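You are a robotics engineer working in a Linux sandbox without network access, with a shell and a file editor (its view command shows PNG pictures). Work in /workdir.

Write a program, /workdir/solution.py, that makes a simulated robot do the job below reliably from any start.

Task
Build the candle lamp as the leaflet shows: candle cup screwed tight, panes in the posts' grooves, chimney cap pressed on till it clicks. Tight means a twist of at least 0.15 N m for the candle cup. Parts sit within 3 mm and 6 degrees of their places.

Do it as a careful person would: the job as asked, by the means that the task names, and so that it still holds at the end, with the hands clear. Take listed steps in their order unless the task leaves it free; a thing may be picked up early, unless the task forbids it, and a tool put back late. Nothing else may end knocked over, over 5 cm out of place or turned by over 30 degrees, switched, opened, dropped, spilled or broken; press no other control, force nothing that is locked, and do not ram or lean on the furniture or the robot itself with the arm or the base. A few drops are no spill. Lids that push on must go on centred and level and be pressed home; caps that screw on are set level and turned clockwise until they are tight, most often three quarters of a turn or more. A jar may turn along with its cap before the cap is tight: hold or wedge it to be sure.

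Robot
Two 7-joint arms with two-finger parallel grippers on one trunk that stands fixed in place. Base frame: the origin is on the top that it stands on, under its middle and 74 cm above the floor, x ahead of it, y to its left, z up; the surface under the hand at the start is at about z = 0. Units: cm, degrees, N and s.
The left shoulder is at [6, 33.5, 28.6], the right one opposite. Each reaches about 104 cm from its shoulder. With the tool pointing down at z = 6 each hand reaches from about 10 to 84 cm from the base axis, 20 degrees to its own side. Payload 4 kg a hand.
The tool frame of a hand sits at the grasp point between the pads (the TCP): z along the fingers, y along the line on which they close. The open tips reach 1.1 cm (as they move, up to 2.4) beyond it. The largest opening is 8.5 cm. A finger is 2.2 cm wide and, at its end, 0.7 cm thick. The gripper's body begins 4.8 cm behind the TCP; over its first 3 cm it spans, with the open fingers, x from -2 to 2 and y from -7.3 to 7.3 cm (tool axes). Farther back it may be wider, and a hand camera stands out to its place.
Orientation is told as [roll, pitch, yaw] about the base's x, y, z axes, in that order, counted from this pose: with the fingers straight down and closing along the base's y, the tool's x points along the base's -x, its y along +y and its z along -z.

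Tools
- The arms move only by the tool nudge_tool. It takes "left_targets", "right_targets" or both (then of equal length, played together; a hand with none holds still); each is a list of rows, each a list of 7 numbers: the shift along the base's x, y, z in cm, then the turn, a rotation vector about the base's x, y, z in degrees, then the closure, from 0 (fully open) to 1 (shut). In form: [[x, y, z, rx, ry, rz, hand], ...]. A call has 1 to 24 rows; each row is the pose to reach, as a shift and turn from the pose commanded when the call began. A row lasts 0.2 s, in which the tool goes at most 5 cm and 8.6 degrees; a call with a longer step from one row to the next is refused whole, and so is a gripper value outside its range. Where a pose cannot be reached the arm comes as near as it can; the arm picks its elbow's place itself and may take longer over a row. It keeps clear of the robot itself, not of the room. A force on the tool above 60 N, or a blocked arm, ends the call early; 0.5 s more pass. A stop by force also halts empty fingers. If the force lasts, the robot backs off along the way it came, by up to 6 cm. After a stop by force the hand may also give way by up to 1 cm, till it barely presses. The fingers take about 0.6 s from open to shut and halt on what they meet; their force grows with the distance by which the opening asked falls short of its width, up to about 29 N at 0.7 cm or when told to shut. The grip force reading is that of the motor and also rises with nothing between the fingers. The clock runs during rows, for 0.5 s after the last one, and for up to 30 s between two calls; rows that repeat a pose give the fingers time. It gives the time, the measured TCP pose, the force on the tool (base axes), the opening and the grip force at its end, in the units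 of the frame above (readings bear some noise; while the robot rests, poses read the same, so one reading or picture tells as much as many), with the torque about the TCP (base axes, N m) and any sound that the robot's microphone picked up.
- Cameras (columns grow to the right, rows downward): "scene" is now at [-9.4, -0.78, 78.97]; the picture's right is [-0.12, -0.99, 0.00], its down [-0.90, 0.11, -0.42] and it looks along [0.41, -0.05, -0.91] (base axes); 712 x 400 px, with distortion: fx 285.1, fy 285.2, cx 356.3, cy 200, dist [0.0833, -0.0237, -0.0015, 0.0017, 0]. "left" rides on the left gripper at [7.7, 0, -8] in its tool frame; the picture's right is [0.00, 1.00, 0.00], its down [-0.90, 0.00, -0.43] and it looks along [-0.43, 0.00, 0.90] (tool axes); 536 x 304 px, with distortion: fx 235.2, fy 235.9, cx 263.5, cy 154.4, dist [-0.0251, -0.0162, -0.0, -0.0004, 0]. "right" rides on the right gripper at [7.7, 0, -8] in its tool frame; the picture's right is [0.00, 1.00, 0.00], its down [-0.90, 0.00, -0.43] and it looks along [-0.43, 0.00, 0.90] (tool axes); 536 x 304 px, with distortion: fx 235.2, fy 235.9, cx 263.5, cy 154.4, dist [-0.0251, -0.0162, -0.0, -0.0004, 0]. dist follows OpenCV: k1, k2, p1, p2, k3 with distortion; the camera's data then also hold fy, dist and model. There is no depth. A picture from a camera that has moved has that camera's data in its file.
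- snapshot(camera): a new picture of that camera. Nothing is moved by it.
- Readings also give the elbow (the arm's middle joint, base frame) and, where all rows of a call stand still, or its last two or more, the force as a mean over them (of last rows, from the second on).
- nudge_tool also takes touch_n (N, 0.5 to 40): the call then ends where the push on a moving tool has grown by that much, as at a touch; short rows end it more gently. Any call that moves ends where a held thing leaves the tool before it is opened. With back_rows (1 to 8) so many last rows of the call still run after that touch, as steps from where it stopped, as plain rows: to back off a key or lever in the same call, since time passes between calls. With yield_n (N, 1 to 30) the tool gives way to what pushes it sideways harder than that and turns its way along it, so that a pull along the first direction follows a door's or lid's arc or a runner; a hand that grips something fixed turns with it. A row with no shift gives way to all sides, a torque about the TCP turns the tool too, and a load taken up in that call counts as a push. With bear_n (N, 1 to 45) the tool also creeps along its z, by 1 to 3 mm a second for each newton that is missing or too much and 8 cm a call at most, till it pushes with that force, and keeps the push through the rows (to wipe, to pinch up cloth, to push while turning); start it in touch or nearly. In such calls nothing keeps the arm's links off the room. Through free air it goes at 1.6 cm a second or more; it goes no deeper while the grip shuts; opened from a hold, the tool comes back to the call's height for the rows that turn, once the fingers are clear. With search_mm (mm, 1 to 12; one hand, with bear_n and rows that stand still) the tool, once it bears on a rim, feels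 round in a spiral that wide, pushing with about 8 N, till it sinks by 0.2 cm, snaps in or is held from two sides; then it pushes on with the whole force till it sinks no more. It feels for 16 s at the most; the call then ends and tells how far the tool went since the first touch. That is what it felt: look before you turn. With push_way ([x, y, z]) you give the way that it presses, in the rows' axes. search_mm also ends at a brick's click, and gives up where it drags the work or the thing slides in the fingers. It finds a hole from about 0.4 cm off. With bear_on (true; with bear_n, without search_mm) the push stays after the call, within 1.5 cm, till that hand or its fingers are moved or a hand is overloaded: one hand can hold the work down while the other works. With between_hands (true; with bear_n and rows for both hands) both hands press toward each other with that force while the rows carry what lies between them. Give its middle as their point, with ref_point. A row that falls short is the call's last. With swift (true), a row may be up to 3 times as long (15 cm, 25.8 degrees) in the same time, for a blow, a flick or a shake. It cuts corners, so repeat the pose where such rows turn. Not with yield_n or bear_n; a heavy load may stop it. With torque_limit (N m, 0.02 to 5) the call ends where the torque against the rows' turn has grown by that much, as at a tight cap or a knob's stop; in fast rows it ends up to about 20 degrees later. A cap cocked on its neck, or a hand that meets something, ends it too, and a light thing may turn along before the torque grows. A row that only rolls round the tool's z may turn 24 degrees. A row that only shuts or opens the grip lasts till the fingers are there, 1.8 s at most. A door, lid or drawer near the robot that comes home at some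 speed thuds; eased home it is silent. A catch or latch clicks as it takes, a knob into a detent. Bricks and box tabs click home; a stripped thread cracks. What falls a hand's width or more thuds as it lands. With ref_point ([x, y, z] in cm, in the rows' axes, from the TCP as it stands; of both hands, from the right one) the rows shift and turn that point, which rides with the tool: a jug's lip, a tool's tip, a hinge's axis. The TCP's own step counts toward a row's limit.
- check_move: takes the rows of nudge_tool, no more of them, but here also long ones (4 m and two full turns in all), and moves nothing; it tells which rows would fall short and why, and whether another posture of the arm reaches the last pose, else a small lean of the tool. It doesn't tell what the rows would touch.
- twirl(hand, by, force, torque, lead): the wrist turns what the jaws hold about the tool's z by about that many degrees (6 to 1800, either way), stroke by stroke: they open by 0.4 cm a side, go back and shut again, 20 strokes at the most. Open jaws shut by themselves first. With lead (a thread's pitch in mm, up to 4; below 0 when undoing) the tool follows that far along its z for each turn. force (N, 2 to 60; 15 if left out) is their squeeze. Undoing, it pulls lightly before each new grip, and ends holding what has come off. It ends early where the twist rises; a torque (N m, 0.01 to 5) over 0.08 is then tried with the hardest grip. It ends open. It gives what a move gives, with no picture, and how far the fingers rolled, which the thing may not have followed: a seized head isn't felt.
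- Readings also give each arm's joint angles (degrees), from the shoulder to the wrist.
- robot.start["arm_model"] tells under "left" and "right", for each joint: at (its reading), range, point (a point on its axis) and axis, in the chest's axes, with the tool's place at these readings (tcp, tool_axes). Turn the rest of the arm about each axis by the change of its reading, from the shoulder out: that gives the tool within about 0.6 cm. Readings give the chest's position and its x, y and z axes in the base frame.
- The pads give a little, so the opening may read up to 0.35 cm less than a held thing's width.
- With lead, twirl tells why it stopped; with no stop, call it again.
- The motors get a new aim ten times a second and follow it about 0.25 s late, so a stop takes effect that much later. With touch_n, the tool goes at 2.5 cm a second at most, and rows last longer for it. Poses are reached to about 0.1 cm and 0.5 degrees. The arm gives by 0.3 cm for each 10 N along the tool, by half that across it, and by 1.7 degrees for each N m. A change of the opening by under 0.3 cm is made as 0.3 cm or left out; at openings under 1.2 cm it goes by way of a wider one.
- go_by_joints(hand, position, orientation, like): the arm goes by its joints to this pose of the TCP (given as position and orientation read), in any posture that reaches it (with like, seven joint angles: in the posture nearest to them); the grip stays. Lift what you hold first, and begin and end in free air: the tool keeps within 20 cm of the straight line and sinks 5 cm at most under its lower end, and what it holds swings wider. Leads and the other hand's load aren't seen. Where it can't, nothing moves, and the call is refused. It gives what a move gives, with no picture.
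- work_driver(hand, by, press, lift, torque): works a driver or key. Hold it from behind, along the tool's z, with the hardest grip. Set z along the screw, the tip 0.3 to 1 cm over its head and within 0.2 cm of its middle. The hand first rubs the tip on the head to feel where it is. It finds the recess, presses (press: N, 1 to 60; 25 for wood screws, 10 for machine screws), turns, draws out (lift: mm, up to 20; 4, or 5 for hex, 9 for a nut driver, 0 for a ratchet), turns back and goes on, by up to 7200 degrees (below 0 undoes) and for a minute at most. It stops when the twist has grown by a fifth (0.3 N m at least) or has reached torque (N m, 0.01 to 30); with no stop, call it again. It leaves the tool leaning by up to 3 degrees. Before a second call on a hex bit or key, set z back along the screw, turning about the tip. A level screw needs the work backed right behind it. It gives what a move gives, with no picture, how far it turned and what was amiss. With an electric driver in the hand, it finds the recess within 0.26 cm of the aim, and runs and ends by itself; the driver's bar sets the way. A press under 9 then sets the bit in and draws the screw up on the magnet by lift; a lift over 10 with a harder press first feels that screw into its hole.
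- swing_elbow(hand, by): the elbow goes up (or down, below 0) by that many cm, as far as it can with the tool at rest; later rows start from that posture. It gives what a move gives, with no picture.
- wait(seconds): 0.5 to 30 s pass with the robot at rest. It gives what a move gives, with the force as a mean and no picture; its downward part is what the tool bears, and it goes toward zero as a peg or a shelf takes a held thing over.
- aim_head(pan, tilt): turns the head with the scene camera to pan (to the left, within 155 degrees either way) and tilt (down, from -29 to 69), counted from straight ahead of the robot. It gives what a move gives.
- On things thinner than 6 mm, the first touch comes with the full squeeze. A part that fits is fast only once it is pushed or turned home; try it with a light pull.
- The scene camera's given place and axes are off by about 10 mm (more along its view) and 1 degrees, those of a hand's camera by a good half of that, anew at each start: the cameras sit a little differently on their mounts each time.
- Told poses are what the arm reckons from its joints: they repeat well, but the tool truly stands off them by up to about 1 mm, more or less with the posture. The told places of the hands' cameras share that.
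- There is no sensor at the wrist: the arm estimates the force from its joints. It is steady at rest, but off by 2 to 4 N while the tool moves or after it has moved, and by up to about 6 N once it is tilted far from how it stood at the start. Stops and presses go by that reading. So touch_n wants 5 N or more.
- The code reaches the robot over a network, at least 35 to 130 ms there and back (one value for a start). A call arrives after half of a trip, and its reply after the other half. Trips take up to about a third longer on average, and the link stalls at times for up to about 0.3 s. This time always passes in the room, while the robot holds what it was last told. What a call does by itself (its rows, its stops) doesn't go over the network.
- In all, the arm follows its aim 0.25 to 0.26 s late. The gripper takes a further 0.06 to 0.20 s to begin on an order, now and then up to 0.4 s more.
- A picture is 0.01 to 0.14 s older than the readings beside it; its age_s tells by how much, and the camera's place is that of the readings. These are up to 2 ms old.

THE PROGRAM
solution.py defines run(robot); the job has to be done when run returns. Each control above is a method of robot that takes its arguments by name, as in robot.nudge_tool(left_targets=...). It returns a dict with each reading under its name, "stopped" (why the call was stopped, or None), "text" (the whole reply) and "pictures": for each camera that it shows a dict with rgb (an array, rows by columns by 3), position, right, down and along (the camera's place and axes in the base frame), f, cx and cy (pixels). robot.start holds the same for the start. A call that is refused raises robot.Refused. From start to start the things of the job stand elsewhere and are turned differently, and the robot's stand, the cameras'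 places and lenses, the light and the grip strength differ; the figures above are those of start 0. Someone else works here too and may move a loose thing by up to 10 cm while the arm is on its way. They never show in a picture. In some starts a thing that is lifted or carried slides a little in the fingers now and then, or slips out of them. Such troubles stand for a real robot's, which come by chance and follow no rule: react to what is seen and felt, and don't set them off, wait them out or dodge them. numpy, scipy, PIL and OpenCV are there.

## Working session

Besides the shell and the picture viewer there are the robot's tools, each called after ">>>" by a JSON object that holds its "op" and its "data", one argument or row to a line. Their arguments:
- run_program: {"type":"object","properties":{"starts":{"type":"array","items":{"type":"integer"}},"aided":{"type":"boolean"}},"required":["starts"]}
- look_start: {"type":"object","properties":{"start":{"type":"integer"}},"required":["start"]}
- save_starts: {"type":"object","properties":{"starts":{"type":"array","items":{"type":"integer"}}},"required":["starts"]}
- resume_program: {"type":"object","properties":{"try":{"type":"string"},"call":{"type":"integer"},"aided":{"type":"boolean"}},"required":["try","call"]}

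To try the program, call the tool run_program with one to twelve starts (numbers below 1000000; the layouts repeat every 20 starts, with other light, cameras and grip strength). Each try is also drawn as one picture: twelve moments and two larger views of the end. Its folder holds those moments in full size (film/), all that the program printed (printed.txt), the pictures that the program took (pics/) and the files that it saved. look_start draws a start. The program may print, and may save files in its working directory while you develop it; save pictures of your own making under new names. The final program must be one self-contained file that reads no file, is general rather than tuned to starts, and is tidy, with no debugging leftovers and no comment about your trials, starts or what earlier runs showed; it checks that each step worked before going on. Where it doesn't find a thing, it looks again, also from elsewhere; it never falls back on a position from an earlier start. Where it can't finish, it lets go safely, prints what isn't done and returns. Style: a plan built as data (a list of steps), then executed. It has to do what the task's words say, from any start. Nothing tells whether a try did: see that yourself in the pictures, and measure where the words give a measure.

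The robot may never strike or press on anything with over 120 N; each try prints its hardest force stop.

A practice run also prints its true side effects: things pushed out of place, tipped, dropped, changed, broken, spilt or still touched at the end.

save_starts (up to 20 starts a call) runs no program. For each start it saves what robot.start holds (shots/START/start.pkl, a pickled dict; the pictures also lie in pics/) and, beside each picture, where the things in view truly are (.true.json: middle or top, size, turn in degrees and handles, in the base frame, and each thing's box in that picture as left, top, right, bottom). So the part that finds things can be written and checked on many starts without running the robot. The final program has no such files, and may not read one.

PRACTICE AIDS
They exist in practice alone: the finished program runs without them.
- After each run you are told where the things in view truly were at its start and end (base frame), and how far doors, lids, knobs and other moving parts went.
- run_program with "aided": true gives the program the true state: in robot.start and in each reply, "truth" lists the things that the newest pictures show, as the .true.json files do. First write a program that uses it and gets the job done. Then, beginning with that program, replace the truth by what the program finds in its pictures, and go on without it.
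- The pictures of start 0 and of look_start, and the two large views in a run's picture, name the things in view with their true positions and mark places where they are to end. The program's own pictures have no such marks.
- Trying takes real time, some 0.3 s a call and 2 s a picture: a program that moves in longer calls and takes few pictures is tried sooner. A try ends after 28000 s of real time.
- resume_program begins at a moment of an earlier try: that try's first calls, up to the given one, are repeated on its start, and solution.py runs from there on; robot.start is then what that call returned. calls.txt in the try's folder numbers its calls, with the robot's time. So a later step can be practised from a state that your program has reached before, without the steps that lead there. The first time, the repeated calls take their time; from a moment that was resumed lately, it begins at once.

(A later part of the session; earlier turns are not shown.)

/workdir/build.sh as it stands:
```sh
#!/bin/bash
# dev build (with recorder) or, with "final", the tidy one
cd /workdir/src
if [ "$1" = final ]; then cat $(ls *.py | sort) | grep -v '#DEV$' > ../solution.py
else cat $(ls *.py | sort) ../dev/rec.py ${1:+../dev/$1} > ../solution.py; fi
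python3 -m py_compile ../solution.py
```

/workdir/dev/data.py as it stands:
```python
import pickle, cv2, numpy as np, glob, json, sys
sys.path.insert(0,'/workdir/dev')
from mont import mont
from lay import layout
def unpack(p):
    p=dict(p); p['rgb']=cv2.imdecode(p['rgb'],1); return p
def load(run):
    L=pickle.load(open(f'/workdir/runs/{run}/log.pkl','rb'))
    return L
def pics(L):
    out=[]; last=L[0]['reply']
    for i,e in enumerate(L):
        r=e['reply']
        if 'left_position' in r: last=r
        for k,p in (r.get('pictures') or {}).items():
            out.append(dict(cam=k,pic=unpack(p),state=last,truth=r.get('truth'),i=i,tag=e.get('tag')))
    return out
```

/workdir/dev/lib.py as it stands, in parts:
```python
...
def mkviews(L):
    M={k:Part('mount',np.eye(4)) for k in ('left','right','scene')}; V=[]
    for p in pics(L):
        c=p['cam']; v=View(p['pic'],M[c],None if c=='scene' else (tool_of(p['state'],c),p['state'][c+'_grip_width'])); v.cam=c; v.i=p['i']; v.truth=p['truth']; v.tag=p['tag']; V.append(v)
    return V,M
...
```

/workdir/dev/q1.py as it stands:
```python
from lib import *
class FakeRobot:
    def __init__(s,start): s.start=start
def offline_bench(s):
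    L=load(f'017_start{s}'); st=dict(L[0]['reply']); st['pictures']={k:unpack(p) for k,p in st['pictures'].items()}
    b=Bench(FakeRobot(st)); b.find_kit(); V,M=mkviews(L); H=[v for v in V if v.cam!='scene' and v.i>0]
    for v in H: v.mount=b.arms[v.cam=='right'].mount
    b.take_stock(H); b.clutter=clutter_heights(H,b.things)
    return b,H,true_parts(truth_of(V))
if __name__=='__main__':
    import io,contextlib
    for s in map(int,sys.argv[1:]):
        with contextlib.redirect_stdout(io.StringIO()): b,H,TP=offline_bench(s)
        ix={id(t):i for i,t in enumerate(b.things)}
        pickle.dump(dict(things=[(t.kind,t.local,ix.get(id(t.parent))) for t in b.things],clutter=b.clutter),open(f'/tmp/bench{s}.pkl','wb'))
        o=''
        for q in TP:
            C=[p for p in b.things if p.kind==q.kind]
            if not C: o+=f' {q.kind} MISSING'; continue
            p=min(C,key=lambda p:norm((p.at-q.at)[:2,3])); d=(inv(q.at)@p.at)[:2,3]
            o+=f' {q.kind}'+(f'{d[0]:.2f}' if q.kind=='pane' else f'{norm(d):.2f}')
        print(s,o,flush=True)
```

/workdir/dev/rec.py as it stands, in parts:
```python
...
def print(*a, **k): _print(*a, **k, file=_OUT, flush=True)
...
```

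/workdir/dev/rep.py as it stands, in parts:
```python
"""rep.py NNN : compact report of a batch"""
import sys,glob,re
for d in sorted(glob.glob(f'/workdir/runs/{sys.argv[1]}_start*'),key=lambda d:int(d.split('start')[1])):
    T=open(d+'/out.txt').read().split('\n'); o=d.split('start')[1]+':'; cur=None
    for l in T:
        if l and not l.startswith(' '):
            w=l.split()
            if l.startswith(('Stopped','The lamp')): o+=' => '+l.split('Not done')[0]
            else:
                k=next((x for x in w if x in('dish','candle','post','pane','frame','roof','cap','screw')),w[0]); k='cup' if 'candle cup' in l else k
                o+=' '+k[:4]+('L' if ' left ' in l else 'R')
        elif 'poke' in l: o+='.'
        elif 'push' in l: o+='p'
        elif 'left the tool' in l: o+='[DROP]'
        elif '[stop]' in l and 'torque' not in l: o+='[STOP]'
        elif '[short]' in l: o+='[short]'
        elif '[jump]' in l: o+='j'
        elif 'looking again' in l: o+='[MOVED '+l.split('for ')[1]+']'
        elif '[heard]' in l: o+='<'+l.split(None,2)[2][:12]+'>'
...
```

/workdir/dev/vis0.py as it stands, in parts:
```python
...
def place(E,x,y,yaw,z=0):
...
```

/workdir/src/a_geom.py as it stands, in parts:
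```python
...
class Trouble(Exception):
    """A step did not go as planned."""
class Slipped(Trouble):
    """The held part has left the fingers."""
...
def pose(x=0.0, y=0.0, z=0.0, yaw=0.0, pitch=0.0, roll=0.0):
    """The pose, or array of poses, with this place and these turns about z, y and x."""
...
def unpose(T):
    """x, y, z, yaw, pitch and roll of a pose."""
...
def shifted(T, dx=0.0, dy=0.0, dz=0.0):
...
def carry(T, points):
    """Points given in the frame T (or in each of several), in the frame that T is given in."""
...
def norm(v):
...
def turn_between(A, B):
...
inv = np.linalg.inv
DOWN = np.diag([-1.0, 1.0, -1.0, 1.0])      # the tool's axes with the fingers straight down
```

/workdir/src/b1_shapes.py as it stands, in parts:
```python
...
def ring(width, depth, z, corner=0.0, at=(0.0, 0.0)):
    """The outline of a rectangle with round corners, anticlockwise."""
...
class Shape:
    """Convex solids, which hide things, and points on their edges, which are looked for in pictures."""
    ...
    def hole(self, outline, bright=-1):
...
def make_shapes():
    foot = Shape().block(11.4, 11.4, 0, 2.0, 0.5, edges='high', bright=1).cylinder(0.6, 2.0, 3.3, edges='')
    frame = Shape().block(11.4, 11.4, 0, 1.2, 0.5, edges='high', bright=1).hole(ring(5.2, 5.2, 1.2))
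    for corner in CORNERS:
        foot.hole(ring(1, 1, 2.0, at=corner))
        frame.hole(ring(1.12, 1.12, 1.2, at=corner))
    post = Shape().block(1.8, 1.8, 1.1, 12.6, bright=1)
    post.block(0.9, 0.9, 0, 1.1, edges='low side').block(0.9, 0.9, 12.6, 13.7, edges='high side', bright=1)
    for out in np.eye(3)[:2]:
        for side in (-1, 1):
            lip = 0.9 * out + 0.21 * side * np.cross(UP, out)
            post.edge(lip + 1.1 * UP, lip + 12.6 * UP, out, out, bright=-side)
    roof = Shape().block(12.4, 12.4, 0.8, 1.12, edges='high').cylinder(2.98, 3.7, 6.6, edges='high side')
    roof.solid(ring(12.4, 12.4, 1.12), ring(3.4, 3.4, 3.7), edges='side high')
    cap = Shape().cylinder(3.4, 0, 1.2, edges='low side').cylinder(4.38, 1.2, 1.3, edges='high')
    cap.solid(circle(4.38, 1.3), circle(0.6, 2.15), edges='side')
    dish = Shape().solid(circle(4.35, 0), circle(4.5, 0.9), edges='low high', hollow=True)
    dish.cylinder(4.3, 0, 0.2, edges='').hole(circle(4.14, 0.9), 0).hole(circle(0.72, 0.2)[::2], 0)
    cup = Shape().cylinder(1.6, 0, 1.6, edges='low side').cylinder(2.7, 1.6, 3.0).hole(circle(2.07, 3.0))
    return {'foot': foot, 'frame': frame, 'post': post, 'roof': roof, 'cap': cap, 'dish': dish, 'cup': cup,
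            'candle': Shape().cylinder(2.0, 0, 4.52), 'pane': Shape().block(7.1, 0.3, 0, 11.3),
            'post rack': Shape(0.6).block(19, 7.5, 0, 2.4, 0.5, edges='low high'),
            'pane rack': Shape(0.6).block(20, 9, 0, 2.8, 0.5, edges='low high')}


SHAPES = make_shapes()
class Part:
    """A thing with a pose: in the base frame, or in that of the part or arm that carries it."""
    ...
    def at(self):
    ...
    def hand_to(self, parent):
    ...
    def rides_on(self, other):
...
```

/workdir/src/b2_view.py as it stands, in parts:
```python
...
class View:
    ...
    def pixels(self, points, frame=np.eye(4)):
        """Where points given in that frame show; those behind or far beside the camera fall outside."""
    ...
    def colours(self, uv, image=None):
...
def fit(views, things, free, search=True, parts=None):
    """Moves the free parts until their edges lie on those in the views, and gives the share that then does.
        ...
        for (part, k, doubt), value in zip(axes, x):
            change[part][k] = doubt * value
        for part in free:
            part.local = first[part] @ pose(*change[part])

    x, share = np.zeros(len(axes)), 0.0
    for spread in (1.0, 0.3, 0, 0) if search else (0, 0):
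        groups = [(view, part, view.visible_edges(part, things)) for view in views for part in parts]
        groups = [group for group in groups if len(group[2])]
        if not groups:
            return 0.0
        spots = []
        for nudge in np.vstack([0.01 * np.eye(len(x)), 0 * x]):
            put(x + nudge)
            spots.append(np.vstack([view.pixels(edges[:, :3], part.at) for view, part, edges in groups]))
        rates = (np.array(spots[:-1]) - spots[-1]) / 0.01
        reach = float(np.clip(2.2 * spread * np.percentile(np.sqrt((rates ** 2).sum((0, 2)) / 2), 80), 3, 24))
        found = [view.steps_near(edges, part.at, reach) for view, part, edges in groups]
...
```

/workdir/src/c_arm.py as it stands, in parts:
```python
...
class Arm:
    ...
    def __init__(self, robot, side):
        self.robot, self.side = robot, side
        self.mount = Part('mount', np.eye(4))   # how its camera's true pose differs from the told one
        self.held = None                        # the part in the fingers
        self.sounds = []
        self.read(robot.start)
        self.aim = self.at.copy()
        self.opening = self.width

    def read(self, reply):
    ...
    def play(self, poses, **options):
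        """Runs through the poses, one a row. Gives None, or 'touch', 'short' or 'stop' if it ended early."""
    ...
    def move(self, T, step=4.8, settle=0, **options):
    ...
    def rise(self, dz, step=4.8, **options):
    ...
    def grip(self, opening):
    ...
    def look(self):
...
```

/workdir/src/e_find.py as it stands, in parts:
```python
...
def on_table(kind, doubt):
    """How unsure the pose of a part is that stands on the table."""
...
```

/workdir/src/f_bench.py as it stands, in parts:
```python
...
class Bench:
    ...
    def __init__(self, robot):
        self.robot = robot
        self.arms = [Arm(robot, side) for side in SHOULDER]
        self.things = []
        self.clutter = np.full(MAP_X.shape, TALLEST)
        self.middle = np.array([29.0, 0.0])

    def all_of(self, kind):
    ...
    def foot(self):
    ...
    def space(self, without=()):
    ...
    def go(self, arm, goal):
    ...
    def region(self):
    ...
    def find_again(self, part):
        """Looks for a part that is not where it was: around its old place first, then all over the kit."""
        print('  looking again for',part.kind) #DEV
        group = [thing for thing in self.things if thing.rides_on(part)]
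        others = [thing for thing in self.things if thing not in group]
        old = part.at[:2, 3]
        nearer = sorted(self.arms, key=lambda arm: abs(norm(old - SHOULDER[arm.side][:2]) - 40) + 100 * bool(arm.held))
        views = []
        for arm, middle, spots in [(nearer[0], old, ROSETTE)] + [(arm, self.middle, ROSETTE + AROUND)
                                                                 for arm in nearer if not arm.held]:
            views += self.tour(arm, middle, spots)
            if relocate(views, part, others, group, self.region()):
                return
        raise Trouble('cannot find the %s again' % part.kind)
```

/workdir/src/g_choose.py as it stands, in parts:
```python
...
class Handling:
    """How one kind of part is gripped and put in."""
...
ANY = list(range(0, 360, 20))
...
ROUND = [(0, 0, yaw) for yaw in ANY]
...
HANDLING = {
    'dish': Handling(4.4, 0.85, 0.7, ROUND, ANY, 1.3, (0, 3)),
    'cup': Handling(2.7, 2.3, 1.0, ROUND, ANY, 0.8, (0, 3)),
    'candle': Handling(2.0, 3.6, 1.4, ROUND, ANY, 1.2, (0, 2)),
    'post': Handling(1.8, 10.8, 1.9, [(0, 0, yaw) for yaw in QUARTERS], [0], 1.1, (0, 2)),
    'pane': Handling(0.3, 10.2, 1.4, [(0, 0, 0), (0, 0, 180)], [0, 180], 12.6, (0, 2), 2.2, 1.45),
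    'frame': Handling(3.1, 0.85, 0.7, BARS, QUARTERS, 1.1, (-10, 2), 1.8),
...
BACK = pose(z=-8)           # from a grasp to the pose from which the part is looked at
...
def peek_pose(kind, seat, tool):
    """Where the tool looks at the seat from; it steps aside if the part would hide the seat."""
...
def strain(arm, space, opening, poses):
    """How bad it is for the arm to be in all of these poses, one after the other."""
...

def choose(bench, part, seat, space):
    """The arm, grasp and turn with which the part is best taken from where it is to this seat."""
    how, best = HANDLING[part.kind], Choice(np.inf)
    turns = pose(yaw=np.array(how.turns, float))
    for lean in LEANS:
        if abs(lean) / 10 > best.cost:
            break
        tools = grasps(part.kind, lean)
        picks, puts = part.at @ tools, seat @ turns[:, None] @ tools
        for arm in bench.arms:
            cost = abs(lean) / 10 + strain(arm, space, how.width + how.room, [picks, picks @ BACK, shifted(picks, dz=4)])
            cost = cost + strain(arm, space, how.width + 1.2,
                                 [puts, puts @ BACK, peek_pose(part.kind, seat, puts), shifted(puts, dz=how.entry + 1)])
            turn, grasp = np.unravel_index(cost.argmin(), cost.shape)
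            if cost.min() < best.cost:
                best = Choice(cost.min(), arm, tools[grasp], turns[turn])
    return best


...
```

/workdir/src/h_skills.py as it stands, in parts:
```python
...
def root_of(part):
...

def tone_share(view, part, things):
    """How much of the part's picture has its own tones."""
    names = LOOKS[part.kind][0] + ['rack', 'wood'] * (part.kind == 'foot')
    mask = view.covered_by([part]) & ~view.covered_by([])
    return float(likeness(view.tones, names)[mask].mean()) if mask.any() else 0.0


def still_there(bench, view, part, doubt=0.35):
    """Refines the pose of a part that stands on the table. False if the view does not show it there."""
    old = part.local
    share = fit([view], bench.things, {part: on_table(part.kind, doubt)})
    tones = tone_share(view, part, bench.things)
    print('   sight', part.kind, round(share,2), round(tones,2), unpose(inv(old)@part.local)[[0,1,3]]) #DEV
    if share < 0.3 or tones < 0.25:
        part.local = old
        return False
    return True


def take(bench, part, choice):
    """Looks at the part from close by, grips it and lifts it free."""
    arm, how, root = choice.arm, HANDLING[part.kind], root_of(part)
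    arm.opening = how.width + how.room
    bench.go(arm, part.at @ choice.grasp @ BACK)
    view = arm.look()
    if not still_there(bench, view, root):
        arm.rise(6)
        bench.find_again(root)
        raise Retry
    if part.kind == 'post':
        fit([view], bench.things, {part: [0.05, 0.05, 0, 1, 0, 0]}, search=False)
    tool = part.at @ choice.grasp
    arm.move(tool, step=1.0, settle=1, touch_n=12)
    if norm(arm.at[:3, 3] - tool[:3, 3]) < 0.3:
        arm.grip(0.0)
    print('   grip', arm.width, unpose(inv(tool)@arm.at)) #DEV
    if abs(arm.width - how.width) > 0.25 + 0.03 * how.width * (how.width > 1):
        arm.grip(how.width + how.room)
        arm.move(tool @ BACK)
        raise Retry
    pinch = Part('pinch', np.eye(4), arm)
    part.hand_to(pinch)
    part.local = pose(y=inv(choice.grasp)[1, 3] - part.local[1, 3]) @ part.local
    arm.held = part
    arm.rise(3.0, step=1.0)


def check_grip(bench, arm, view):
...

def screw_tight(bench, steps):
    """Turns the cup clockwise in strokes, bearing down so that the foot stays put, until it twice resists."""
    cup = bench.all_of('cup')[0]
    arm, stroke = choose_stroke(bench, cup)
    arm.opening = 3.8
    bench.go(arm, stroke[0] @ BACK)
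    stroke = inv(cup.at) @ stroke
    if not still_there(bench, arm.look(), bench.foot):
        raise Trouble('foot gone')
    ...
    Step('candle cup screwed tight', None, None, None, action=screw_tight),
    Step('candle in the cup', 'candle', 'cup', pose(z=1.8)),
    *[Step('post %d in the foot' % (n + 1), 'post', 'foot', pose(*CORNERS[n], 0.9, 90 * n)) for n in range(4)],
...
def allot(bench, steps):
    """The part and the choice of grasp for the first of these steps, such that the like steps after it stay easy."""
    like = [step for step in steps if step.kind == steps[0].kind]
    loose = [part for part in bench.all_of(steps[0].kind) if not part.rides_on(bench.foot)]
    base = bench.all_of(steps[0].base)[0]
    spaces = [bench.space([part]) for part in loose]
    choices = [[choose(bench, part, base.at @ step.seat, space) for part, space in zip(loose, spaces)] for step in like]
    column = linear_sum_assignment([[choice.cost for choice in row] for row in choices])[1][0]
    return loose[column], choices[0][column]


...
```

View /tmp/z.png

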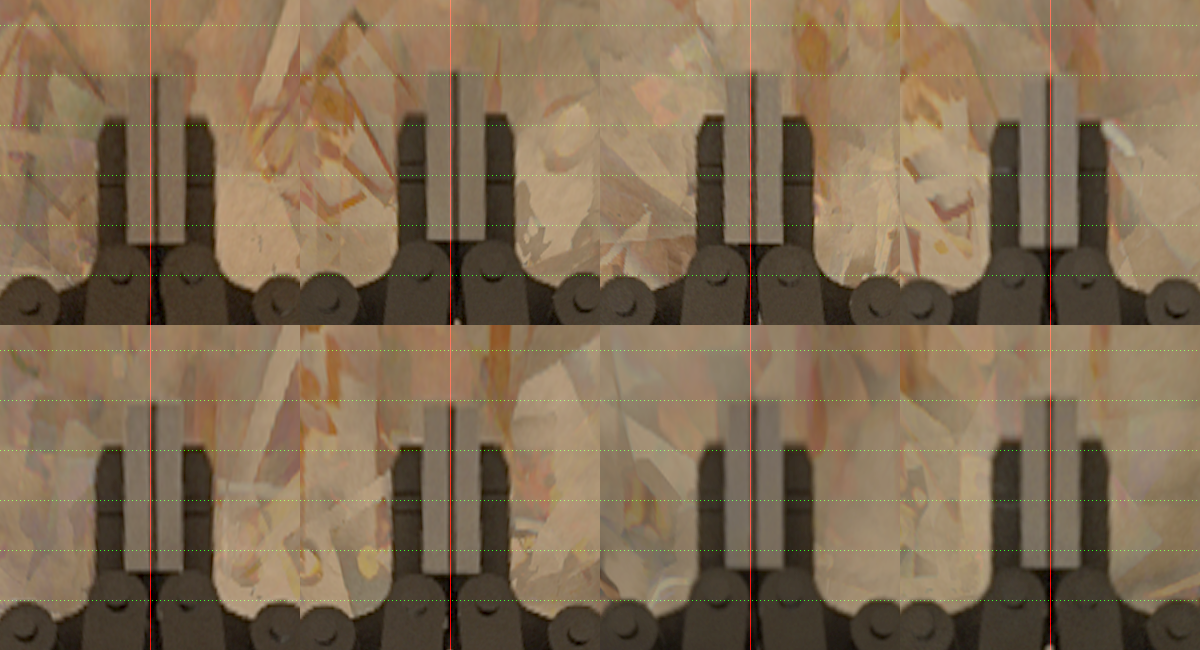

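```bash
cd /workdir/dev && cat > q12.py <<'E'
from lib import *
MO=pickle.load(open('/tmp/mounts.pkl','rb')); R=[]
for s in MO:
    V,M=mkviews(load(f'017_start{s}'))
    for side in ('left','right'):
        H=[v for v in V if v.cam==side and v.i>0]; M[side].local=MO[s][side][0]
        im=np.median([v.rgb for v in H],0).astype(np.float32); v=H[0]
        ys=np.arange(-1.5,1.5,.01); zs=np.arange(-2.2,2.8,.01); Y,Z=np.meshgrid(ys,zs)
        o=v.colours(v.pixels(np.stack([np.full(Y.shape,1.1),Y,Z],-1),v.hand[0]),im)
        def peak(p,ax,lo,hi):
            g=norm(np.gradient(cv2.GaussianBlur(p[None],(0,0),3)[0],axis=0))*((ax>lo)&(ax<hi)); return ax[g.argmax()]
        row=o[(zs>-1)&(zs<.8)].mean(0); l=peak(row,ys,-.8,-.3); r=peak(row,ys,.35,.85); c=(l+r)/2
        col=o[:,(abs(ys-c)>.18)&(abs(ys-c)<.45)].mean(1)
        R.append([c,(r-l)/2,peak(col,zs,-1.7,-1.1),peak(col,zs,1.7,2.4)])
R=np.array(R); print(R.mean(0).round(3).tolist(),R.std(0).round(3).tolist()); print(R[::2,0],R[1::2,0])
E
python3 q12.py
```

```text
[0.048, 0.574, -1.387, 1.975] [0.046, 0.007, 0.061, 0.087]
[0.12 0.06 0.1  0.05 0.03 0.08 0.09 0.02 0.   0.05 0.1  0.04] [ 0.11 -0.03  0.02  0.02 -0.07  0.    0.05  0.04  0.11  0.07  0.05  0.11]
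```

```bash
cd /workdir && cat > dev/ed.py <<'E'
def sub(p,a,b):
    p='/workdir/src/'+p; s=open(p).read(); assert s.count(a)==1,(p,a,s.count(a)); open(p,'w').write(s.replace(a,b))
def cut(p,a,b,new):
    p='/workdir/src/'+p; s=open(p).read(); i=s.index(a); j=s.index(b,i) if b else len(s); open(p,'w').write(s[:i]+new+s[j:])
E
cd dev && python3 - <<'E'
from ed import *
sub('b1_shapes.py',"""    return {'foot': foot,""","""    pads = Shape(0.1).hole(carry(pose(1.1, 0, 0.3, pitch=90), ring(3.36, 1.15, 0)), bright=0)
    return {'pads': pads, 'foot': foot,""")
sub('b2_view.py',"""        groups = [group for group in groups if len(group[2])]
""","""        groups += [(view, Part('pads', view.hand[0]), SHAPES['pads'].edges)
                   for view in views if view.mount in free and view.hand[1] < 0.05]
        groups = [group for group in groups if len(group[2])]
""")
E
cat > q13.py <<'E'
from q1 import *
import io,contextlib
for s in map(int,sys.argv[1:]):
    with contextlib.redirect_stdout(io.StringIO()): b,H,TP=offline_bench(s)
    o=f'{s}'
    for a in b.arms:
        V=[v for v in H if v.mount is a.mount]; p=Part('pads',V[0].hand[0]); old=p.local
        im=np.median([v.rgb for v in V],0).astype(np.uint8); V[0].rgb=im; V[0].fingers=[]
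        sh=fit(V[:1],[p],{p:[0,.2,.2,0,0,0]},search=False); o+=f' | {sh:.2f} {unpose(inv(old)@p.local)[1:3]} {unpose(a.mount.local)}'
    e=[]
    for q in TP:
        p=min([p for p in b.things if p.kind==q.kind],key=lambda p:norm((p.at-q.at)[:2,3])); e.append(norm((p.at-q.at)[:2,3]))
    print(o,np.mean(e).round(3),np.max(e).round(2))
E
python3 q13.py 0 1 3 5 11 19
```

```text
0 | 0.00 [0. 0.] [ 0.14  0.02 -0.79 -0.13  0.32 -0.48] | 0.00 [0. 0.] [ 0.11  0.21  0.84  0.99 -0.79 -0.44] 0.092 0.16
1 | 0.00 [-0.  0.] [ 0.7  -0.11  0.67  0.48  0.62 -0.53] | 0.00 [ 0. -0.] [ 0.01 -0.2  -1.1  -0.24  0.09  0.07] 0.066 0.14
3 | 0.00 [0. 0.] [ 0.29  0.39 -1.04 -0.15 -0.26  0.17] | 0.00 [0. 0.] [-0.25 -0.63 -0.42 -0.42 -0.12 -0.53] 0.111 0.18
5 | 0.00 [0. 0.] [ 0.49  0.5   0.32  0.34 -0.16 -0.04] | 0.00 [0. 0.] [-0.08 -0.7  -0.75 -0.21  0.02 -0.62] 0.074 0.19
11 | 0.00 [0. 0.] [-0.39 -0.09 -0.62  0.68 -0.1  -0.45] | 0.00 [0. 0.] [-0.05  0.06  0.58  0.44  0.18  0.37] 0.133 0.21
19 | 0.00 [-0.  0.] [ 0.32  0.08 -0.51  0.52 -0.15  0.15] | 0.00 [0. 0.] [-0.15  0.11  1.71  0.4   0.16 -0.56] 0.117 0.18
```

```bash
cd /workdir/dev && python3 - <<'E'
from ed import *
cut('h_skills.py','def tone_share','def screw_tight','''def still_there(bench, view, part, doubt=0.35):
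    """Refines the pose of a part that stands on the table. False if the view does not show it there."""
    old = part.local
    share = fit([view], bench.things, {part: on_table(part.kind, doubt)})
    print('   sight', part.kind, round(share,2), unpose(inv(old)@part.local)[[0,1,3]]) #DEV
    there = share > (0.2 if part is bench.just_found else 0.36)
    part.local, bench.just_found = part.local if there else old, None
    return there


def take(bench, part, choice):
    """Looks at the part from close by, grips it, measures how it sits in the fingers and lifts it free."""
    arm, how, root = choice.arm, HANDLING[part.kind], root_of(part)
    arm.opening = how.width + how.room
    bench.go(arm, part.at @ choice.grasp @ BACK)
    if not still_there(bench, arm.look(), root):
        bench.find_again(root)
        raise Retry
    tool = part.at @ choice.grasp
    arm.move(tool, step=1.0, settle=1, touch_n=12)
    if norm(arm.at[:3, 3] - tool[:3, 3]) < 0.3:
        arm.grip(0.0)
    print('   grip', arm.width, unpose(inv(tool)@arm.at)) #DEV
    if abs(arm.width - how.width) > 0.25 + 0.03 * how.width * (how.width > 1):
        arm.grip(how.width + how.room)
        arm.move(tool @ BACK)
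        raise Retry
    x, _, z, _, pitch, _ = unpose(inv(arm.at) @ tool)
    pinch = Part('pinch', pose(x, 0, z, pitch=pitch), arm)
    part.parent, part.local, arm.held = pinch, inv(choice.grasp), part
    level = Part('level', inv(pinch.at) @ pose(*pinch.at[:3, 3], unpose(arm.at @ DOWN)[3]), pinch)
    part.hand_to(level)
    old = level.local #DEV
    share = fit([arm.look()], bench.things, {level: [0.08, 0.02, 0, 1.0 * (part.kind == 'roof'), 0, 0]})
    print('   held', round(share,2), unpose(inv(old)@level.local)[[0,1,3]]) #DEV
    part.hand_to(pinch)
    arm.rise(3.0, step=1.0)


def check_grip(bench, arm, view):
    """Follows the held part if the view plainly shows that it has slid or tipped in the fingers."""
    if arm.width < 0.5 * HANDLING[arm.held.kind].width:
        raise Slipped('the %s slipped out' % arm.held.kind)
    pinch = arm.held.parent
    old = pinch.local
    share = fit([view], bench.things, {pinch: [0.02, 0.03, 0.03, 0.2, 0.1, 0.2]}, search=False)
    firm = pinch.local #DEV
    pinch.local = shifted(old, *inv(arm.at)[:3, 2] * -0.4)
    loose = fit([view], bench.things, {pinch: [0.1, 0.03, 0.45, 0.3, 2, 1]})
    print('   in hand', arm.held.kind, round(share,2), unpose(inv(old)@firm), round(loose,2), unpose(inv(old)@pinch.local)) #DEV
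    if loose < max(0.6, share + 0.12) or arm.held.kind in ('post', 'pane'):
        pinch.local = old


def lower(arm, tool, low, step):
    """Goes down the upright through the tool pose to this height over it. False if it meets something first."""
    for touch in (6, 7, 9):
        if arm.move(shifted(tool, dz=low), step=step, touch_n=touch) is None:
            return True
        height = arm.at[2, 3] - tool[2, 3]
        arm.play([shifted(tool, dz=height - 0.15)])
        print('     stop', round(height,2), 'probe', round(arm.at[2,3]-tool[2,3]-height,2), arm.force) #DEV
        if arm.at[2, 3] - tool[2, 3] > height - 0.09:
            break
    return False


def poke(arm, target, how, rim, start):
    """Lowers the held part toward the tool pose that seats it. Gives the height at which it is stopped."""
    tool = arm.lag @ target
    if arm.aim[2, 3] < tool[2, 3] + start:
        arm.rise(tool[2, 3] + start - arm.aim[2, 3], step=1.5)
    arm.move(shifted(tool, dz=start), step=2.5)
    free = True
    for _ in range(3):
        free = lower(arm, tool, rim + 0.2, 0.15)
        miss = carry(arm.at @ inv(arm.aim), arm.held.at[None, :3, 3]) - carry(inv(arm.lag), arm.held.at[None, :3, 3])
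        print('     miss', miss[0], turn_between(target, arm.at)) #DEV
        if not free or norm(miss[0, :2]) < 0.035:
            break
        arm.lag = arm.aim @ inv(arm.at)
        tool = arm.lag @ target
        arm.move(shifted(tool, dz=rim + 0.7))
    if free and (how.entry < 5 or lower(arm, tool, rim - 1.5, 0.12) and lower(arm, tool, 1.8, 0.45)):
        lower(arm, tool, -0.4, 0.12)
    print('   poke', (arm.at-target)[:3,3], arm.force) #DEV
    return arm.at[2, 3] - target[2, 3]


def feel_in(arm, tool, how, pokes):
    """Pokes at, and then around, the tool pose that should seat the held part. True once it is down.

    The part may have slid down in the fingers, so a poke is in if it ends clearly deeper than the seat's rim
    should be, or than another poke has ended.
    """
    grid = np.stack(np.meshgrid(*[np.arange(-0.5, 0.51, 0.02)] * 2), -1).reshape(-1, 2)
    chance = (1 + (norm(grid) / 0.12) ** 2) ** -2
    rim, start, ends = how.entry, how.entry + 1.9, []
    for _ in range(pokes):
        spot = grid[cv2.GaussianBlur(chance.reshape(51, 51), (0, 0), 2.0).argmax()]
        if ends and min(ends)[0] < rim - how.catch and how.entry < 5:
            spot = ends.pop(ends.index(min(ends)))[1:]
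        print('   spot', np.array(spot)) #DEV
        height = poke(arm, shifted(tool, *spot), how, rim, start)
        if height < rim - how.catch:
            for push in (10, 15):
                if arm.at[2, 3] - tool[2, 3] > rim - how.entry + 0.15:
                    arm.rise(-0.3 - height, step=0.2, touch_n=push)
                    print('   push', (arm.at-tool)[:3,3], arm.force) #DEV
            return True
        ends.append((height, *spot))
        rim = max(rim, height)
        start = rim + (0.7 if min(ends)[0] < rim - how.catch else min(how.entry, 1.2) + 0.4)
        chance *= 1 - 0.9 * np.exp(-(norm(grid - spot) / 0.075) ** 4)
    return False


def put(bench, step, choice):
    """Carries the held part over its seat and feels it in."""
    arm, part, how = choice.arm, choice.arm.held, HANDLING[step.kind]
    base = bench.all_of(step.base)[0]

    def aim():
        seat = base.at @ step.seat
        return seat, seat @ choice.turn @ inv(inv(arm.at) @ part.at)

    arm.lag = np.eye(4)
    for pokes in (4, 7, 12, 20):
        bench.go(arm, peek_pose(step.kind, *aim()))
        view = arm.look()
        if not still_there(bench, view, bench.foot):
            bench.find_again(bench.foot)
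            continue
        if step.base in ('frame', 'roof'):
            old = base.local #DEV
            fit([view], bench.things, {base: [0.06, 0.06, 0, 0.5, 0, 0]}, search=False)
            print('   base', unpose(inv(old)@base.local)) #DEV
        check_grip(bench, arm, view)
        before = bench.foot.at
        if step.press(arm, aim()[1], how, pokes):
            there = still_there(bench, arm.look(), bench.foot)
            if there and norm((bench.foot.at - before)[:2, 3]) < 0.5 or step.base != 'foot':
                bench.foot.local = before
                return
        arm.rise(aim()[1][2, 3] + how.entry + 2 - arm.aim[2, 3], step=1.5)
    raise Trouble('it does not go in')


def let_go(bench, step, choice):
    """Opens the fingers, draws back, and checks that the part sits in its place."""
    arm, part = choice.arm, choice.arm.held
    base = bench.all_of(step.base)[0]
    arm.grip(HANDLING[step.kind].width + 1.2)
    arm.held, part.parent, part.local = None, base, step.seat @ choice.turn
    arm.move(arm.aim @ BACK, step=2.5)
    view = arm.look()
    fit([view], bench.things, {bench.foot: on_table('foot', 0.2)})
    seat = part.local
    share = fit([view], bench.things, {part: [0.15, 0.15, 0.15, 1.5 * (step.kind in ('post', 'frame', 'roof')), 1.5, 1.5]})
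    off = unpose(inv(seat) @ part.local)
    print('   placed', round(share,2), off) #DEV
    part.local = seat @ pose(off[0], off[1], 0, off[3]) if step.kind in ('frame', 'roof') else seat


''')
sub('c_arm.py',"""        self.sounds = []
""","""        self.lag = np.eye(4)                    # from where it gets on its way down to where it was sent
        self.sounds = []
""")
sub('f_bench.py',"""        self.things = []
        self.clutter""","""        self.things = []
        self.just_found = None
        self.clutter""")
sub('f_bench.py',"""self.region()):
                return
""","""self.region()):
                self.just_found = part
                return
""")
sub('g_choose.py',"Handling(0.3, 10.2, 1.4, [(0, 0, 0), (0, 0, 180)], [0, 180], 12.6, (0, 2), 2.2, 1.45)","Handling(0.3, 9.4, 1.9, [(0, 0, 0), (0, 0, 180)], [0, 180], 12.6, (0, 2), 2.2, 10.5)")
sub('g_choose.py',"Handling(2.0, 3.6, 1.4, ROUND, ANY, 1.2,","Handling(2.0, 3.3, 1.6, ROUND, ANY, 1.3,")
sub('h_skills.py',"'candle', 'cup', pose(z=1.8)","'candle', 'cup', pose(z=1.6)")
sub('g_choose.py',"def choose(bench, part, seat, space):","def choose(bench, part, seat, space, seat_space):")
sub('g_choose.py',"cost = cost + strain(arm, space, how.width + 1.2,","cost = cost + strain(arm, seat_space, how.width + 1.2,")
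cut('h_skills.py',"    spaces = [bench","    column = ",'''    under = [thing for thing in bench.things if thing.rides_on(bench.foot) and thing.kind in ('foot', 'dish', steps[0].base)]
    spaces = [(bench.space([part]), bench.space([part] + under)) for part in loose]
    choices = [[choose(bench, part, base.at @ step.seat, *both) for part, both in zip(loose, spaces)] for step in like]
''')
E
cd .. && grep -h -A1 "poke.*-0\.[123]" runs/020_start{1,3,5,7}/out.txt | head -0; grep -h -B1 "placed" runs/020_start{1,3,7}/out.txt | sed -n '7,8p;49,50p;91,92p'; grep -o "lamp candle middle[^;]*" -h runs/020*/printed.txt | head -3; ./build.sh
```

```text
   poke [-0.02 -0.03 -0.15] [ 0.6 -1.3  1.4]
   placed 0.91 [-0.18 -0.14 -0.3   0.    1.37 -1.2 ]
   poke [-0.1  -0.02 -0.05] [-0.6  0.4 -0.1]
   placed 0.61 [ 0.07 -0.04  0.15  0.36 -0.79 -0.27]
   poke [ 0.08 -0.04 -0.04] [ 0.4 -0.4  2. ]
   placed 0.59 [ 0.11 -0.03 -0.1  -2.44 -0.48  0.12]
```

>>> {"op": "run_program", "data": {
  "starts": [1,3,5,7],
  "aided": true
}}

```text
start 1: the program ran to its end; ended at 746 s after 420 calls; force stops 0; side effects: none; picture: runs/021_start1/film.png
truly, at the start (base frame, cm): lamp foot middle [29.5, 0.6, 1.7], turned -90.0 degrees; drip dish middle [43.1, 9.2, 0.5], turned -94.0 degrees; lamp candle middle [42.7, 1.4, 2.5], turned 77.0 degrees; grooved post middle [18.2, 12.5, 8.2], turned 92.0 degrees; grooved post middle [23.1, 16.7, 8.2], turned -178.0 degrees; grooved post middle [28.2, 12.8, 8.2], turned 92.0 degrees; grooved post middle [33.1, 17.0, 8.2], turned 92.0 degrees; amber pane middle [23.9, -11.3, 6.9], turned -90.0 degrees; amber pane middle [29.1, -11.3, 6.9], turned -90.0 degrees; amber pane middle [33.9, -11.3, 6.9], turned -90.0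 degrees; amber pane middle [38.9, -11.3, 6.9], turned -90.0 degrees; lamp top frame middle [9.3, -12.1, 0.6], turned 80.0 degrees; lamp roof middle [39.9, 27.6, 3.3], turned 179.0 degrees; candle cup middle [45.1, -9.6, 1.5], turned 118.0 degrees; chimney cap middle [12.9, -0.3, 1.1], turned -134.0 degrees; fondue leaflet middle [49.5, 58.0, 13.3], turned -90.0 degrees
truly, at the end (base frame, cm): lamp foot middle [29.5, 0.6, 1.7], turned -83.0 degrees; grooved post middle [25.9, -4.0, 7.8], turned 8.0 degrees; grooved post middle [34.1, -3.0, 7.8], turned 98.0 degrees; grooved post middle [33.0, 5.2, 7.8], turned -172.0 degrees; grooved post middle [24.9, 4.1, 7.8], turned -83.0 degrees; amber pane middle [30.1, -3.6, 7.7], turned -173.0 degrees; amber pane middle [25.4, 0.1, 7.7], turned -83.0 degrees; lamp top frame middle [29.4, 0.6, 14.1], turned 97.0 degrees; lamp roof middle [29.4, 0.7, 17.2], turned -173.0 degrees; chimney cap middle [29.4, 0.7, 20.6], turned -129.0 degrees; pane holder middle [31.5, -11.3, 1.4], turned -90.0 degrees; post holder middle [25.7, 14.7, 1.2], turned -88.0 degrees; lamp leaflet middle [58.5, -0.9, 13.3], turned -90.0 degrees; carousel vane middle [44.3, -35.8, 2.9], turned 0.0 degrees; carousel vane middle [44.3, -42.1, 2.9], turned 0.0 degrees; carousel platter middle [24.0, -39.0, 9.3], turned -90.0 degrees

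start 3: the program ran to its end; ended at 831 s after 481 calls; force stops 0; side effects: lamp cowl is still touched; picture: runs/021_start3/film.png
truly, at the start (base frame, cm): lamp foot middle [29.5, -8.0, 1.7], turned -90.0 degrees; drip dish middle [41.3, -7.8, 0.5], turned 45.0 degrees; lamp candle middle [14.7, 7.8, 2.5], turned 40.0 degrees; grooved post middle [20.4, 1.6, 8.2], turned 92.0 degrees; grooved post middle [25.3, 5.7, 8.2], turned -178.0 degrees; grooved post middle [30.4, 1.9, 8.2], turned 92.0 degrees; grooved post middle [35.3, 6.0, 8.2], turned 92.0 degrees; amber pane middle [23.2, -22.4, 6.9], turned -93.0 degrees; amber pane middle [28.4, -22.6, 6.9], turned -93.0 degrees; amber pane middle [33.2, -22.9, 6.9], turned -93.0 degrees; amber pane middle [38.2, -23.1, 6.9], turned -93.0 degrees; lamp top frame middle [24.3, -36.0, 0.6], turned -176.0 degrees; lamp roof middle [49.3, 17.5, 3.3], turned -86.0 degrees; candle cup middle [14.6, -13.1, 1.5], turned 79.0 degrees; chimney cap middle [1.9, -15.2, 1.1], turned 82.0 degrees; lamp leaflet middle [57.4, -13.9, 13.3], turned -87.0 degrees
truly, at the end (base frame, cm): lamp foot middle [29.5, -8.3, 1.7], turned -85.0 degrees; grooved post middle [25.8, -12.7, 7.8], turned 5.0 degrees; grooved post middle [25.1, -4.5, 7.8], turned -85.0 degrees; amber pane middle [25.5, -8.7, 7.7], turned -85.0 degrees; lamp roof middle [29.6, -8.4, 17.2], turned -175.0 degrees; chimney cap middle [29.7, -8.3, 23.6], turned -3.0 degrees; post holder middle [27.9, 3.8, 1.2], turned -88.0 degrees; pane holder middle [30.8, -22.7, 1.4], turned -92.0 degrees; lamp leaflet middle [57.4, -13.9, 13.3], turned -87.0 degrees; carousel hub middle [17.7, -58.0, 1.3], turned -90.0 degrees; fondue fork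 middle [26.6, 25.2, 9.3], turned -90.0 degrees; warmer leg middle [21.1, 25.2, 5.6], turned -90.0 degrees; carousel platter middle [24.0, -49.0, 9.3], turned -90.0 degrees; carousel base middle [28.2, -68.0, 0.9], turned -90.0 degrees; platter holder middle [24.0, -49.0, 1.2], turned -90.0 degrees; warmer leg middle [15.6, 28.0, 5.6], turned -90.0 degrees

start 5: the program ran to its end; ended at 734 s after 389 calls; force stops 0; side effects: none; picture: runs/021_start5/film.png
truly, at the start (base frame, cm): lamp foot middle [32.2, 10.9, 1.7], turned -87.0 degrees; drip dish middle [22.0, 35.5, 0.5], turned -11.0 degrees; lamp candle middle [18.2, 7.2, 2.5], turned -175.0 degrees; grooved post middle [21.0, 22.6, 8.2], turned 90.0 degrees; grooved post middle [26.0, 26.6, 8.2], turned 180.0 degrees; grooved post middle [31.0, 22.6, 8.2], turned 90.0 degrees; grooved post middle [36.0, 26.6, 8.2], turned 90.0 degrees; amber pane middle [26.5, -1.3, 6.9], turned -94.0 degrees; amber pane middle [31.7, -1.6, 6.9], turned -94.0 degrees; amber pane middle [36.5, -1.9, 6.9], turned -94.0 degrees; amber pane middle [41.5, -2.2, 6.9], turned -94.0 degrees; lamp top frame middle [13.8, -12.6, 0.6], turned 138.0 degrees; lamp roof middle [37.6, 37.3, 3.3], turned -97.0 degrees; candle cup middle [38.8, -13.8, 1.5], turned 15.0 degrees; chimney cap middle [18.3, 15.8, 1.1], turned -44.0 degrees; fondue leaflet middle [49.5, 68.0, 13.3], turned -90.0 degrees
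truly, at the end (base frame, cm): lamp foot middle [32.3, 10.8, 1.7], turned -82.0 degrees; grooved post middle [28.8, 6.1, 7.8], turned 8.0 degrees; grooved post middle [27.7, 14.3, 7.8], turned -82.0 degrees; amber pane middle [28.3, 10.1, 7.7], turned 98.0 degrees; lamp roof middle [32.3, 10.8, 17.2], turned -82.0 degrees; chimney cap middle [32.3, 10.8, 20.6], turned 24.0 degrees; pane holder middle [33.9, -1.7, 1.4], turned -94.0 degrees; post holder middle [28.5, 24.6, 1.2], turned -90.0 degrees; fondue fork middle [26.6, 45.2, 9.3], turned -90.0 degrees; fondue fork middle [26.6, 50.8, 9.3], turned -90.0 degrees; lamp leaflet middle [58.8, 7.7, 13.3], turned -92.0 degrees; warmer leg middle [21.1, 45.2, 5.6], turned -90.0 degrees; warmer leg middle [21.1, 50.8, 5.6], turned -90.0 degrees; warmer leg middle [15.6, 48.0, 5.6], turned -90.0 degrees; fork holder middle [21.1, 48.0, 1.3], turned -90.0 degrees; fondue leaflet middle [49.5, 68.0, 13.3], turned -90.0 degrees

start 7: the program ran to its end; ended at 1067 s after 666 calls; force stops 0; side effects: lamp pane is still touched; picture: runs/021_start7/film.png
truly, at the start (base frame, cm): lamp foot middle [26.3, -9.8, 1.7], turned -67.0 degrees; drip dish middle [39.0, -9.5, 0.5], turned 139.0 degrees; lamp candle middle [12.3, 7.1, 2.5], turned 36.0 degrees; grooved post middle [21.0, 2.6, 8.2], turned 90.0 degrees; grooved post middle [26.0, 6.6, 8.2], turned 180.0 degrees; grooved post middle [31.0, 2.6, 8.2], turned 90.0 degrees; grooved post middle [36.0, 6.6, 8.2], turned 90.0 degrees; amber pane middle [24.8, -25.8, 6.9], turned -82.0 degrees; amber pane middle [30.0, -25.1, 6.9], turned -82.0 degrees; amber pane middle [34.7, -24.4, 6.9], turned -82.0 degrees; amber pane middle [39.7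, -23.8, 6.9], turned -82.0 degrees; lamp top frame middle [0.4, -15.8, 0.6], turned 16.0 degrees; lamp roof middle [39.5, 17.0, 3.3], turned 93.0 degrees; candle cup middle [14.7, -3.7, 1.5], turned 63.0 degrees; chimney cap middle [26.8, 17.6, 1.1], turned 96.0 degrees; lamp leaflet middle [59.3, -1.5, 13.3], turned -91.0 degrees
truly, at the end (base frame, cm): lamp foot middle [26.1, -10.2, 1.7], turned -62.0 degrees; drip dish middle [26.2, -10.2, 2.4], turned 166.0 degrees; lamp candle middle [26.1, -10.2, 6.3], turned 84.0 degrees; grooved post middle [24.4, -15.8, 7.8], turned 27.0 degrees; grooved post middle [31.7, -11.9, 7.8], turned 118.0 degrees; grooved post middle [27.8, -4.7, 7.8], turned -152.0 degrees; grooved post middle [20.6, -8.5, 7.8], turned -152.0 degrees; amber pane middle [24.3, -6.7, 21.5], turned 27.0 degrees; amber pane middle [28.1, -13.9, 7.7], turned -152.0 degrees; amber pane middle [34.6, -24.4, 6.9], turned -82.0 degrees; amber pane middle [29.8, -8.4, 7.7], turned -62.0 degrees; lamp top frame middle [0.4, -15.8, 0.6], turned 16.0 degrees; lamp roof middle [39.5, 17.0, 3.3], turned 93.0 degrees; candle cup middle [26.1, -10.2, 3.7], turned 73.0 degrees; chimney cap middle [26.8, 17.6, 1.1], turned 96.0 degrees; post holder middle [28.5, 4.6, 1.2], turned -90.0 degrees
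```

```bash
cd /workdir; python3 dev/rep.py 021; for s in 1 5 3; do sed -n '/^chimney/,$p' runs/021_start$s/out.txt | cut -c1-130 | head -24; done; grep grooves runs/021_start7/out.txt | head -4;  sed -n '/^post 4/,/^pane 1/p' runs/021_start7/out.txt | cut -c1-130 | head -40
```

```text
1:j[short]j dishL. cupL. screR candL. postL. postL. postL. postL... paneL. paneL. paneL. paneL.pp framL. roofL..... capL<snap> => The lamp is built.
3: dishL.pp cupL. screL candR. postL. postL... postL. postL... paneL.pp paneR. paneL... paneL. framL. roofL[DROP] roofL[MOVED roof] roofL. capL => Stopped: it does not go in. 
5:[short]j dishR[short]j. cupL. screL candR.. postR. postR. postL. postL. paneL... paneL. paneL. paneL.. framL. roofL. capR<snap> => The lamp is built.
7: dishL. cupL. screL candR. postL. postL... postL... postL. paneL. paneR. paneL........................................... => Stopped: it does not go in. 
chimney cap clicked on left 6.9 [ 12.94  -0.31   2.55 140.    -8.     0.  ] 722.1
   sight cap 0.81 [0.01 0.   0.  ]
   grip 4.35 [-0.08 -0.07  0.02  0.1  -0.1  -0.19]
   held 0.59 [ 0.01 -0.02  0.  ]
   sight foot 0.64 [0.   0.12 0.01]
   base [-0.  0.  0. -0.  0.  0.]
   in hand cap 0.74 [-0.08  0.02  0.03 -0.02  0.12  0.1 ] 0.8 [-0.12  0.    0.07  0.    0.39 -0.13]
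   cap 8 [0.06 0.02 0.1 ] [-1.2 -1.   1.2] []
   [heard] 416 snap
   cap 12 [ 0.05 -0.    0.05] [-1.9 -0.6 -1.1] ['snap']
   sight foot 0.63 [-0.03  0.08 -0.06]
   placed 0.74 [-0.07  0.07 -0.19  0.    1.05  0.26]
The lamp is built.
chimney cap clicked on right 0.0 [18.28 15.81  2.53 40.    0.    0.  ] 695.0
   sight cap 0.68 [-0.   -0.01  0.  ]
   grip 4.36 [ 0.02  0.07  0.01 -0.1  -0.2   0.2 ]
   held 0.71 [-0.04  0.01 -0.  ]
   sight foot 0.57 [ 0.05 -0.06  0.06]
   base [-0.    0.    0.    0.04  0.    0.  ]
   in hand cap 0.64 [-0.05  0.03  0.02  0.   -0.02 -0.09] 0.68 [-0.1   0.02  0.11  0.   -0.76 -0.61]
   cap 8 [0.01 0.08 0.11] [-2.  1.  1.] []
   cap 12 [0.04 0.09 0.1 ] [-2.4 -0.2  0.9] []
   [heard] 385 snap
   cap 16 [ 0.03  0.08 -0.  ] [-2.4  1.4  0.3] ['snap']
   sight foot 0.56 [-0.01  0.09  0.31]
   placed 0.86 [-0.02  0.02 -0.01 -0.    1.02  1.14]
The lamp is built.
chimney cap clicked on left 0.0 [  2.02 -15.19   2.53  60.     0.     0.  ] 765.1
   sight cap 0.81 [-0.15 -0.07  0.  ]
   grip 4.42 [-0.01 -0.01 -0.03 -0.1  -0.2   0.  ]
   held 0.86 [-0.03 -0.02 -0.  ]
   sight foot 0.65 [0.01 0.   0.02]
   base [-0.  0.  0.  0.  0.  0.]
   in hand cap 0.79 [-0.07 -0.02  0.02 -0.   -0.03  0.02] 0.82 [-0.11 -0.03  0.1  -0.   -0.7  -0.19]
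   cap 8 [-0.   -0.04  0.14] [-0.4  0.7  1.7] []
   cap 12 [0.05 0.01 0.14] [-1.6  0.6  0.8] []
   cap 16 [ 0.02 -0.04  0.14] [-1.4  0.2 -1.3] []
   cap 20 [ 0.03 -0.14  0.08] [-2.5  1.8 16.5] []
   cap 25 [ 0.03 -0.15  0.08] [-2.5  1.8 16.4] []
   cap 30 [ 0.03 -0.15  0.08] [-2.4  1.7 16.4] []
   sight foot 0.64 [ 0.05 -0.05 -0.11]
   base [ 0.  0.  0. -0.  0.  0.]
   in hand cap 0.77 [-0.1  -0.01  0.01 -0.    0.01  0.04] 0.82 [-0.16 -0.01  0.1  -0.   -0.23 -0.07]
   cap 8 [-0.01 -0.07  0.12] [-2.1  0.8  0.8] []
   cap 12 [-0.01 -0.06  0.12] [-2.5  0.3  0.3] []
   cap 16 [ 0.02 -0.04  0.12] [-2.3  0.6  0.6] []
   cap 20 [ 0.03 -0.11  0.1 ] [-4.   2.5 16.9] []
   cap 25 [ 0.03 -0.11  0.09] [-4.   2.4 16.8] []
   cap 30 [ 0.04 -0.12  0.09] [-3.9  2.4 16.8] []
   sight foot 0.65 [ 0.01 -0.01 -0.1 ]
   base [ 0. -0.  0.  0.  0.  0.]
   grooves [-0.02  0.34  0.1  -0.02]
   grooves [-0.04  0.1   0.42  0.28]
   grooves [ 0.    0.1   0.6  -0.03]
   grooves [ 0.02 -0.25  0.57 -0.04]
post 4 in the foot left 0.0 [36.    6.6  12.63  0.05  0.    0.  ] 406.5
   sight post rack 0.55 [-0.04 -0.03 -0.11]
   grip 1.81 [ 0.09  0.08 -0.02 -0.06  0.2  -0.2 ]
   held 0.57 [ 0.02 -0.05 -0.  ]
   sight foot 0.67 [-0.01  0.07 -0.17]
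   in hand post 0.77 [-0.01  0.07  0.02  0.08 -0.07  0.2 ] 0.8 [-0.07  0.09  0.26 -0.1  -0.27  0.35]
   spot [0. 0.]
     miss [-0.01  0.04 -0.  ] [-0.22 -0.    0.52]
     miss [-0.03 -0.1   0.02] [-0.22 -0.   -0.28]
     miss [-0.02  0.08  0.  ] [ 0.27 -0.09  0.22]
     stop 0.02 probe 0.0 [ 0.4 -0.1  3.3]
   poke [0.03 0.01 0.  ] [ 0.4 -0.1  3.3]
   sight foot 0.67 [-0.   -0.02  0.14]
   placed 0.63 [-0.24 -0.01 -0.15 -0.77  1.03 -0.07]
pane 1 in the grooves left 4.5 [ 30.07 -25.13  11.13  97.66   0.     1.36] 442.0
```

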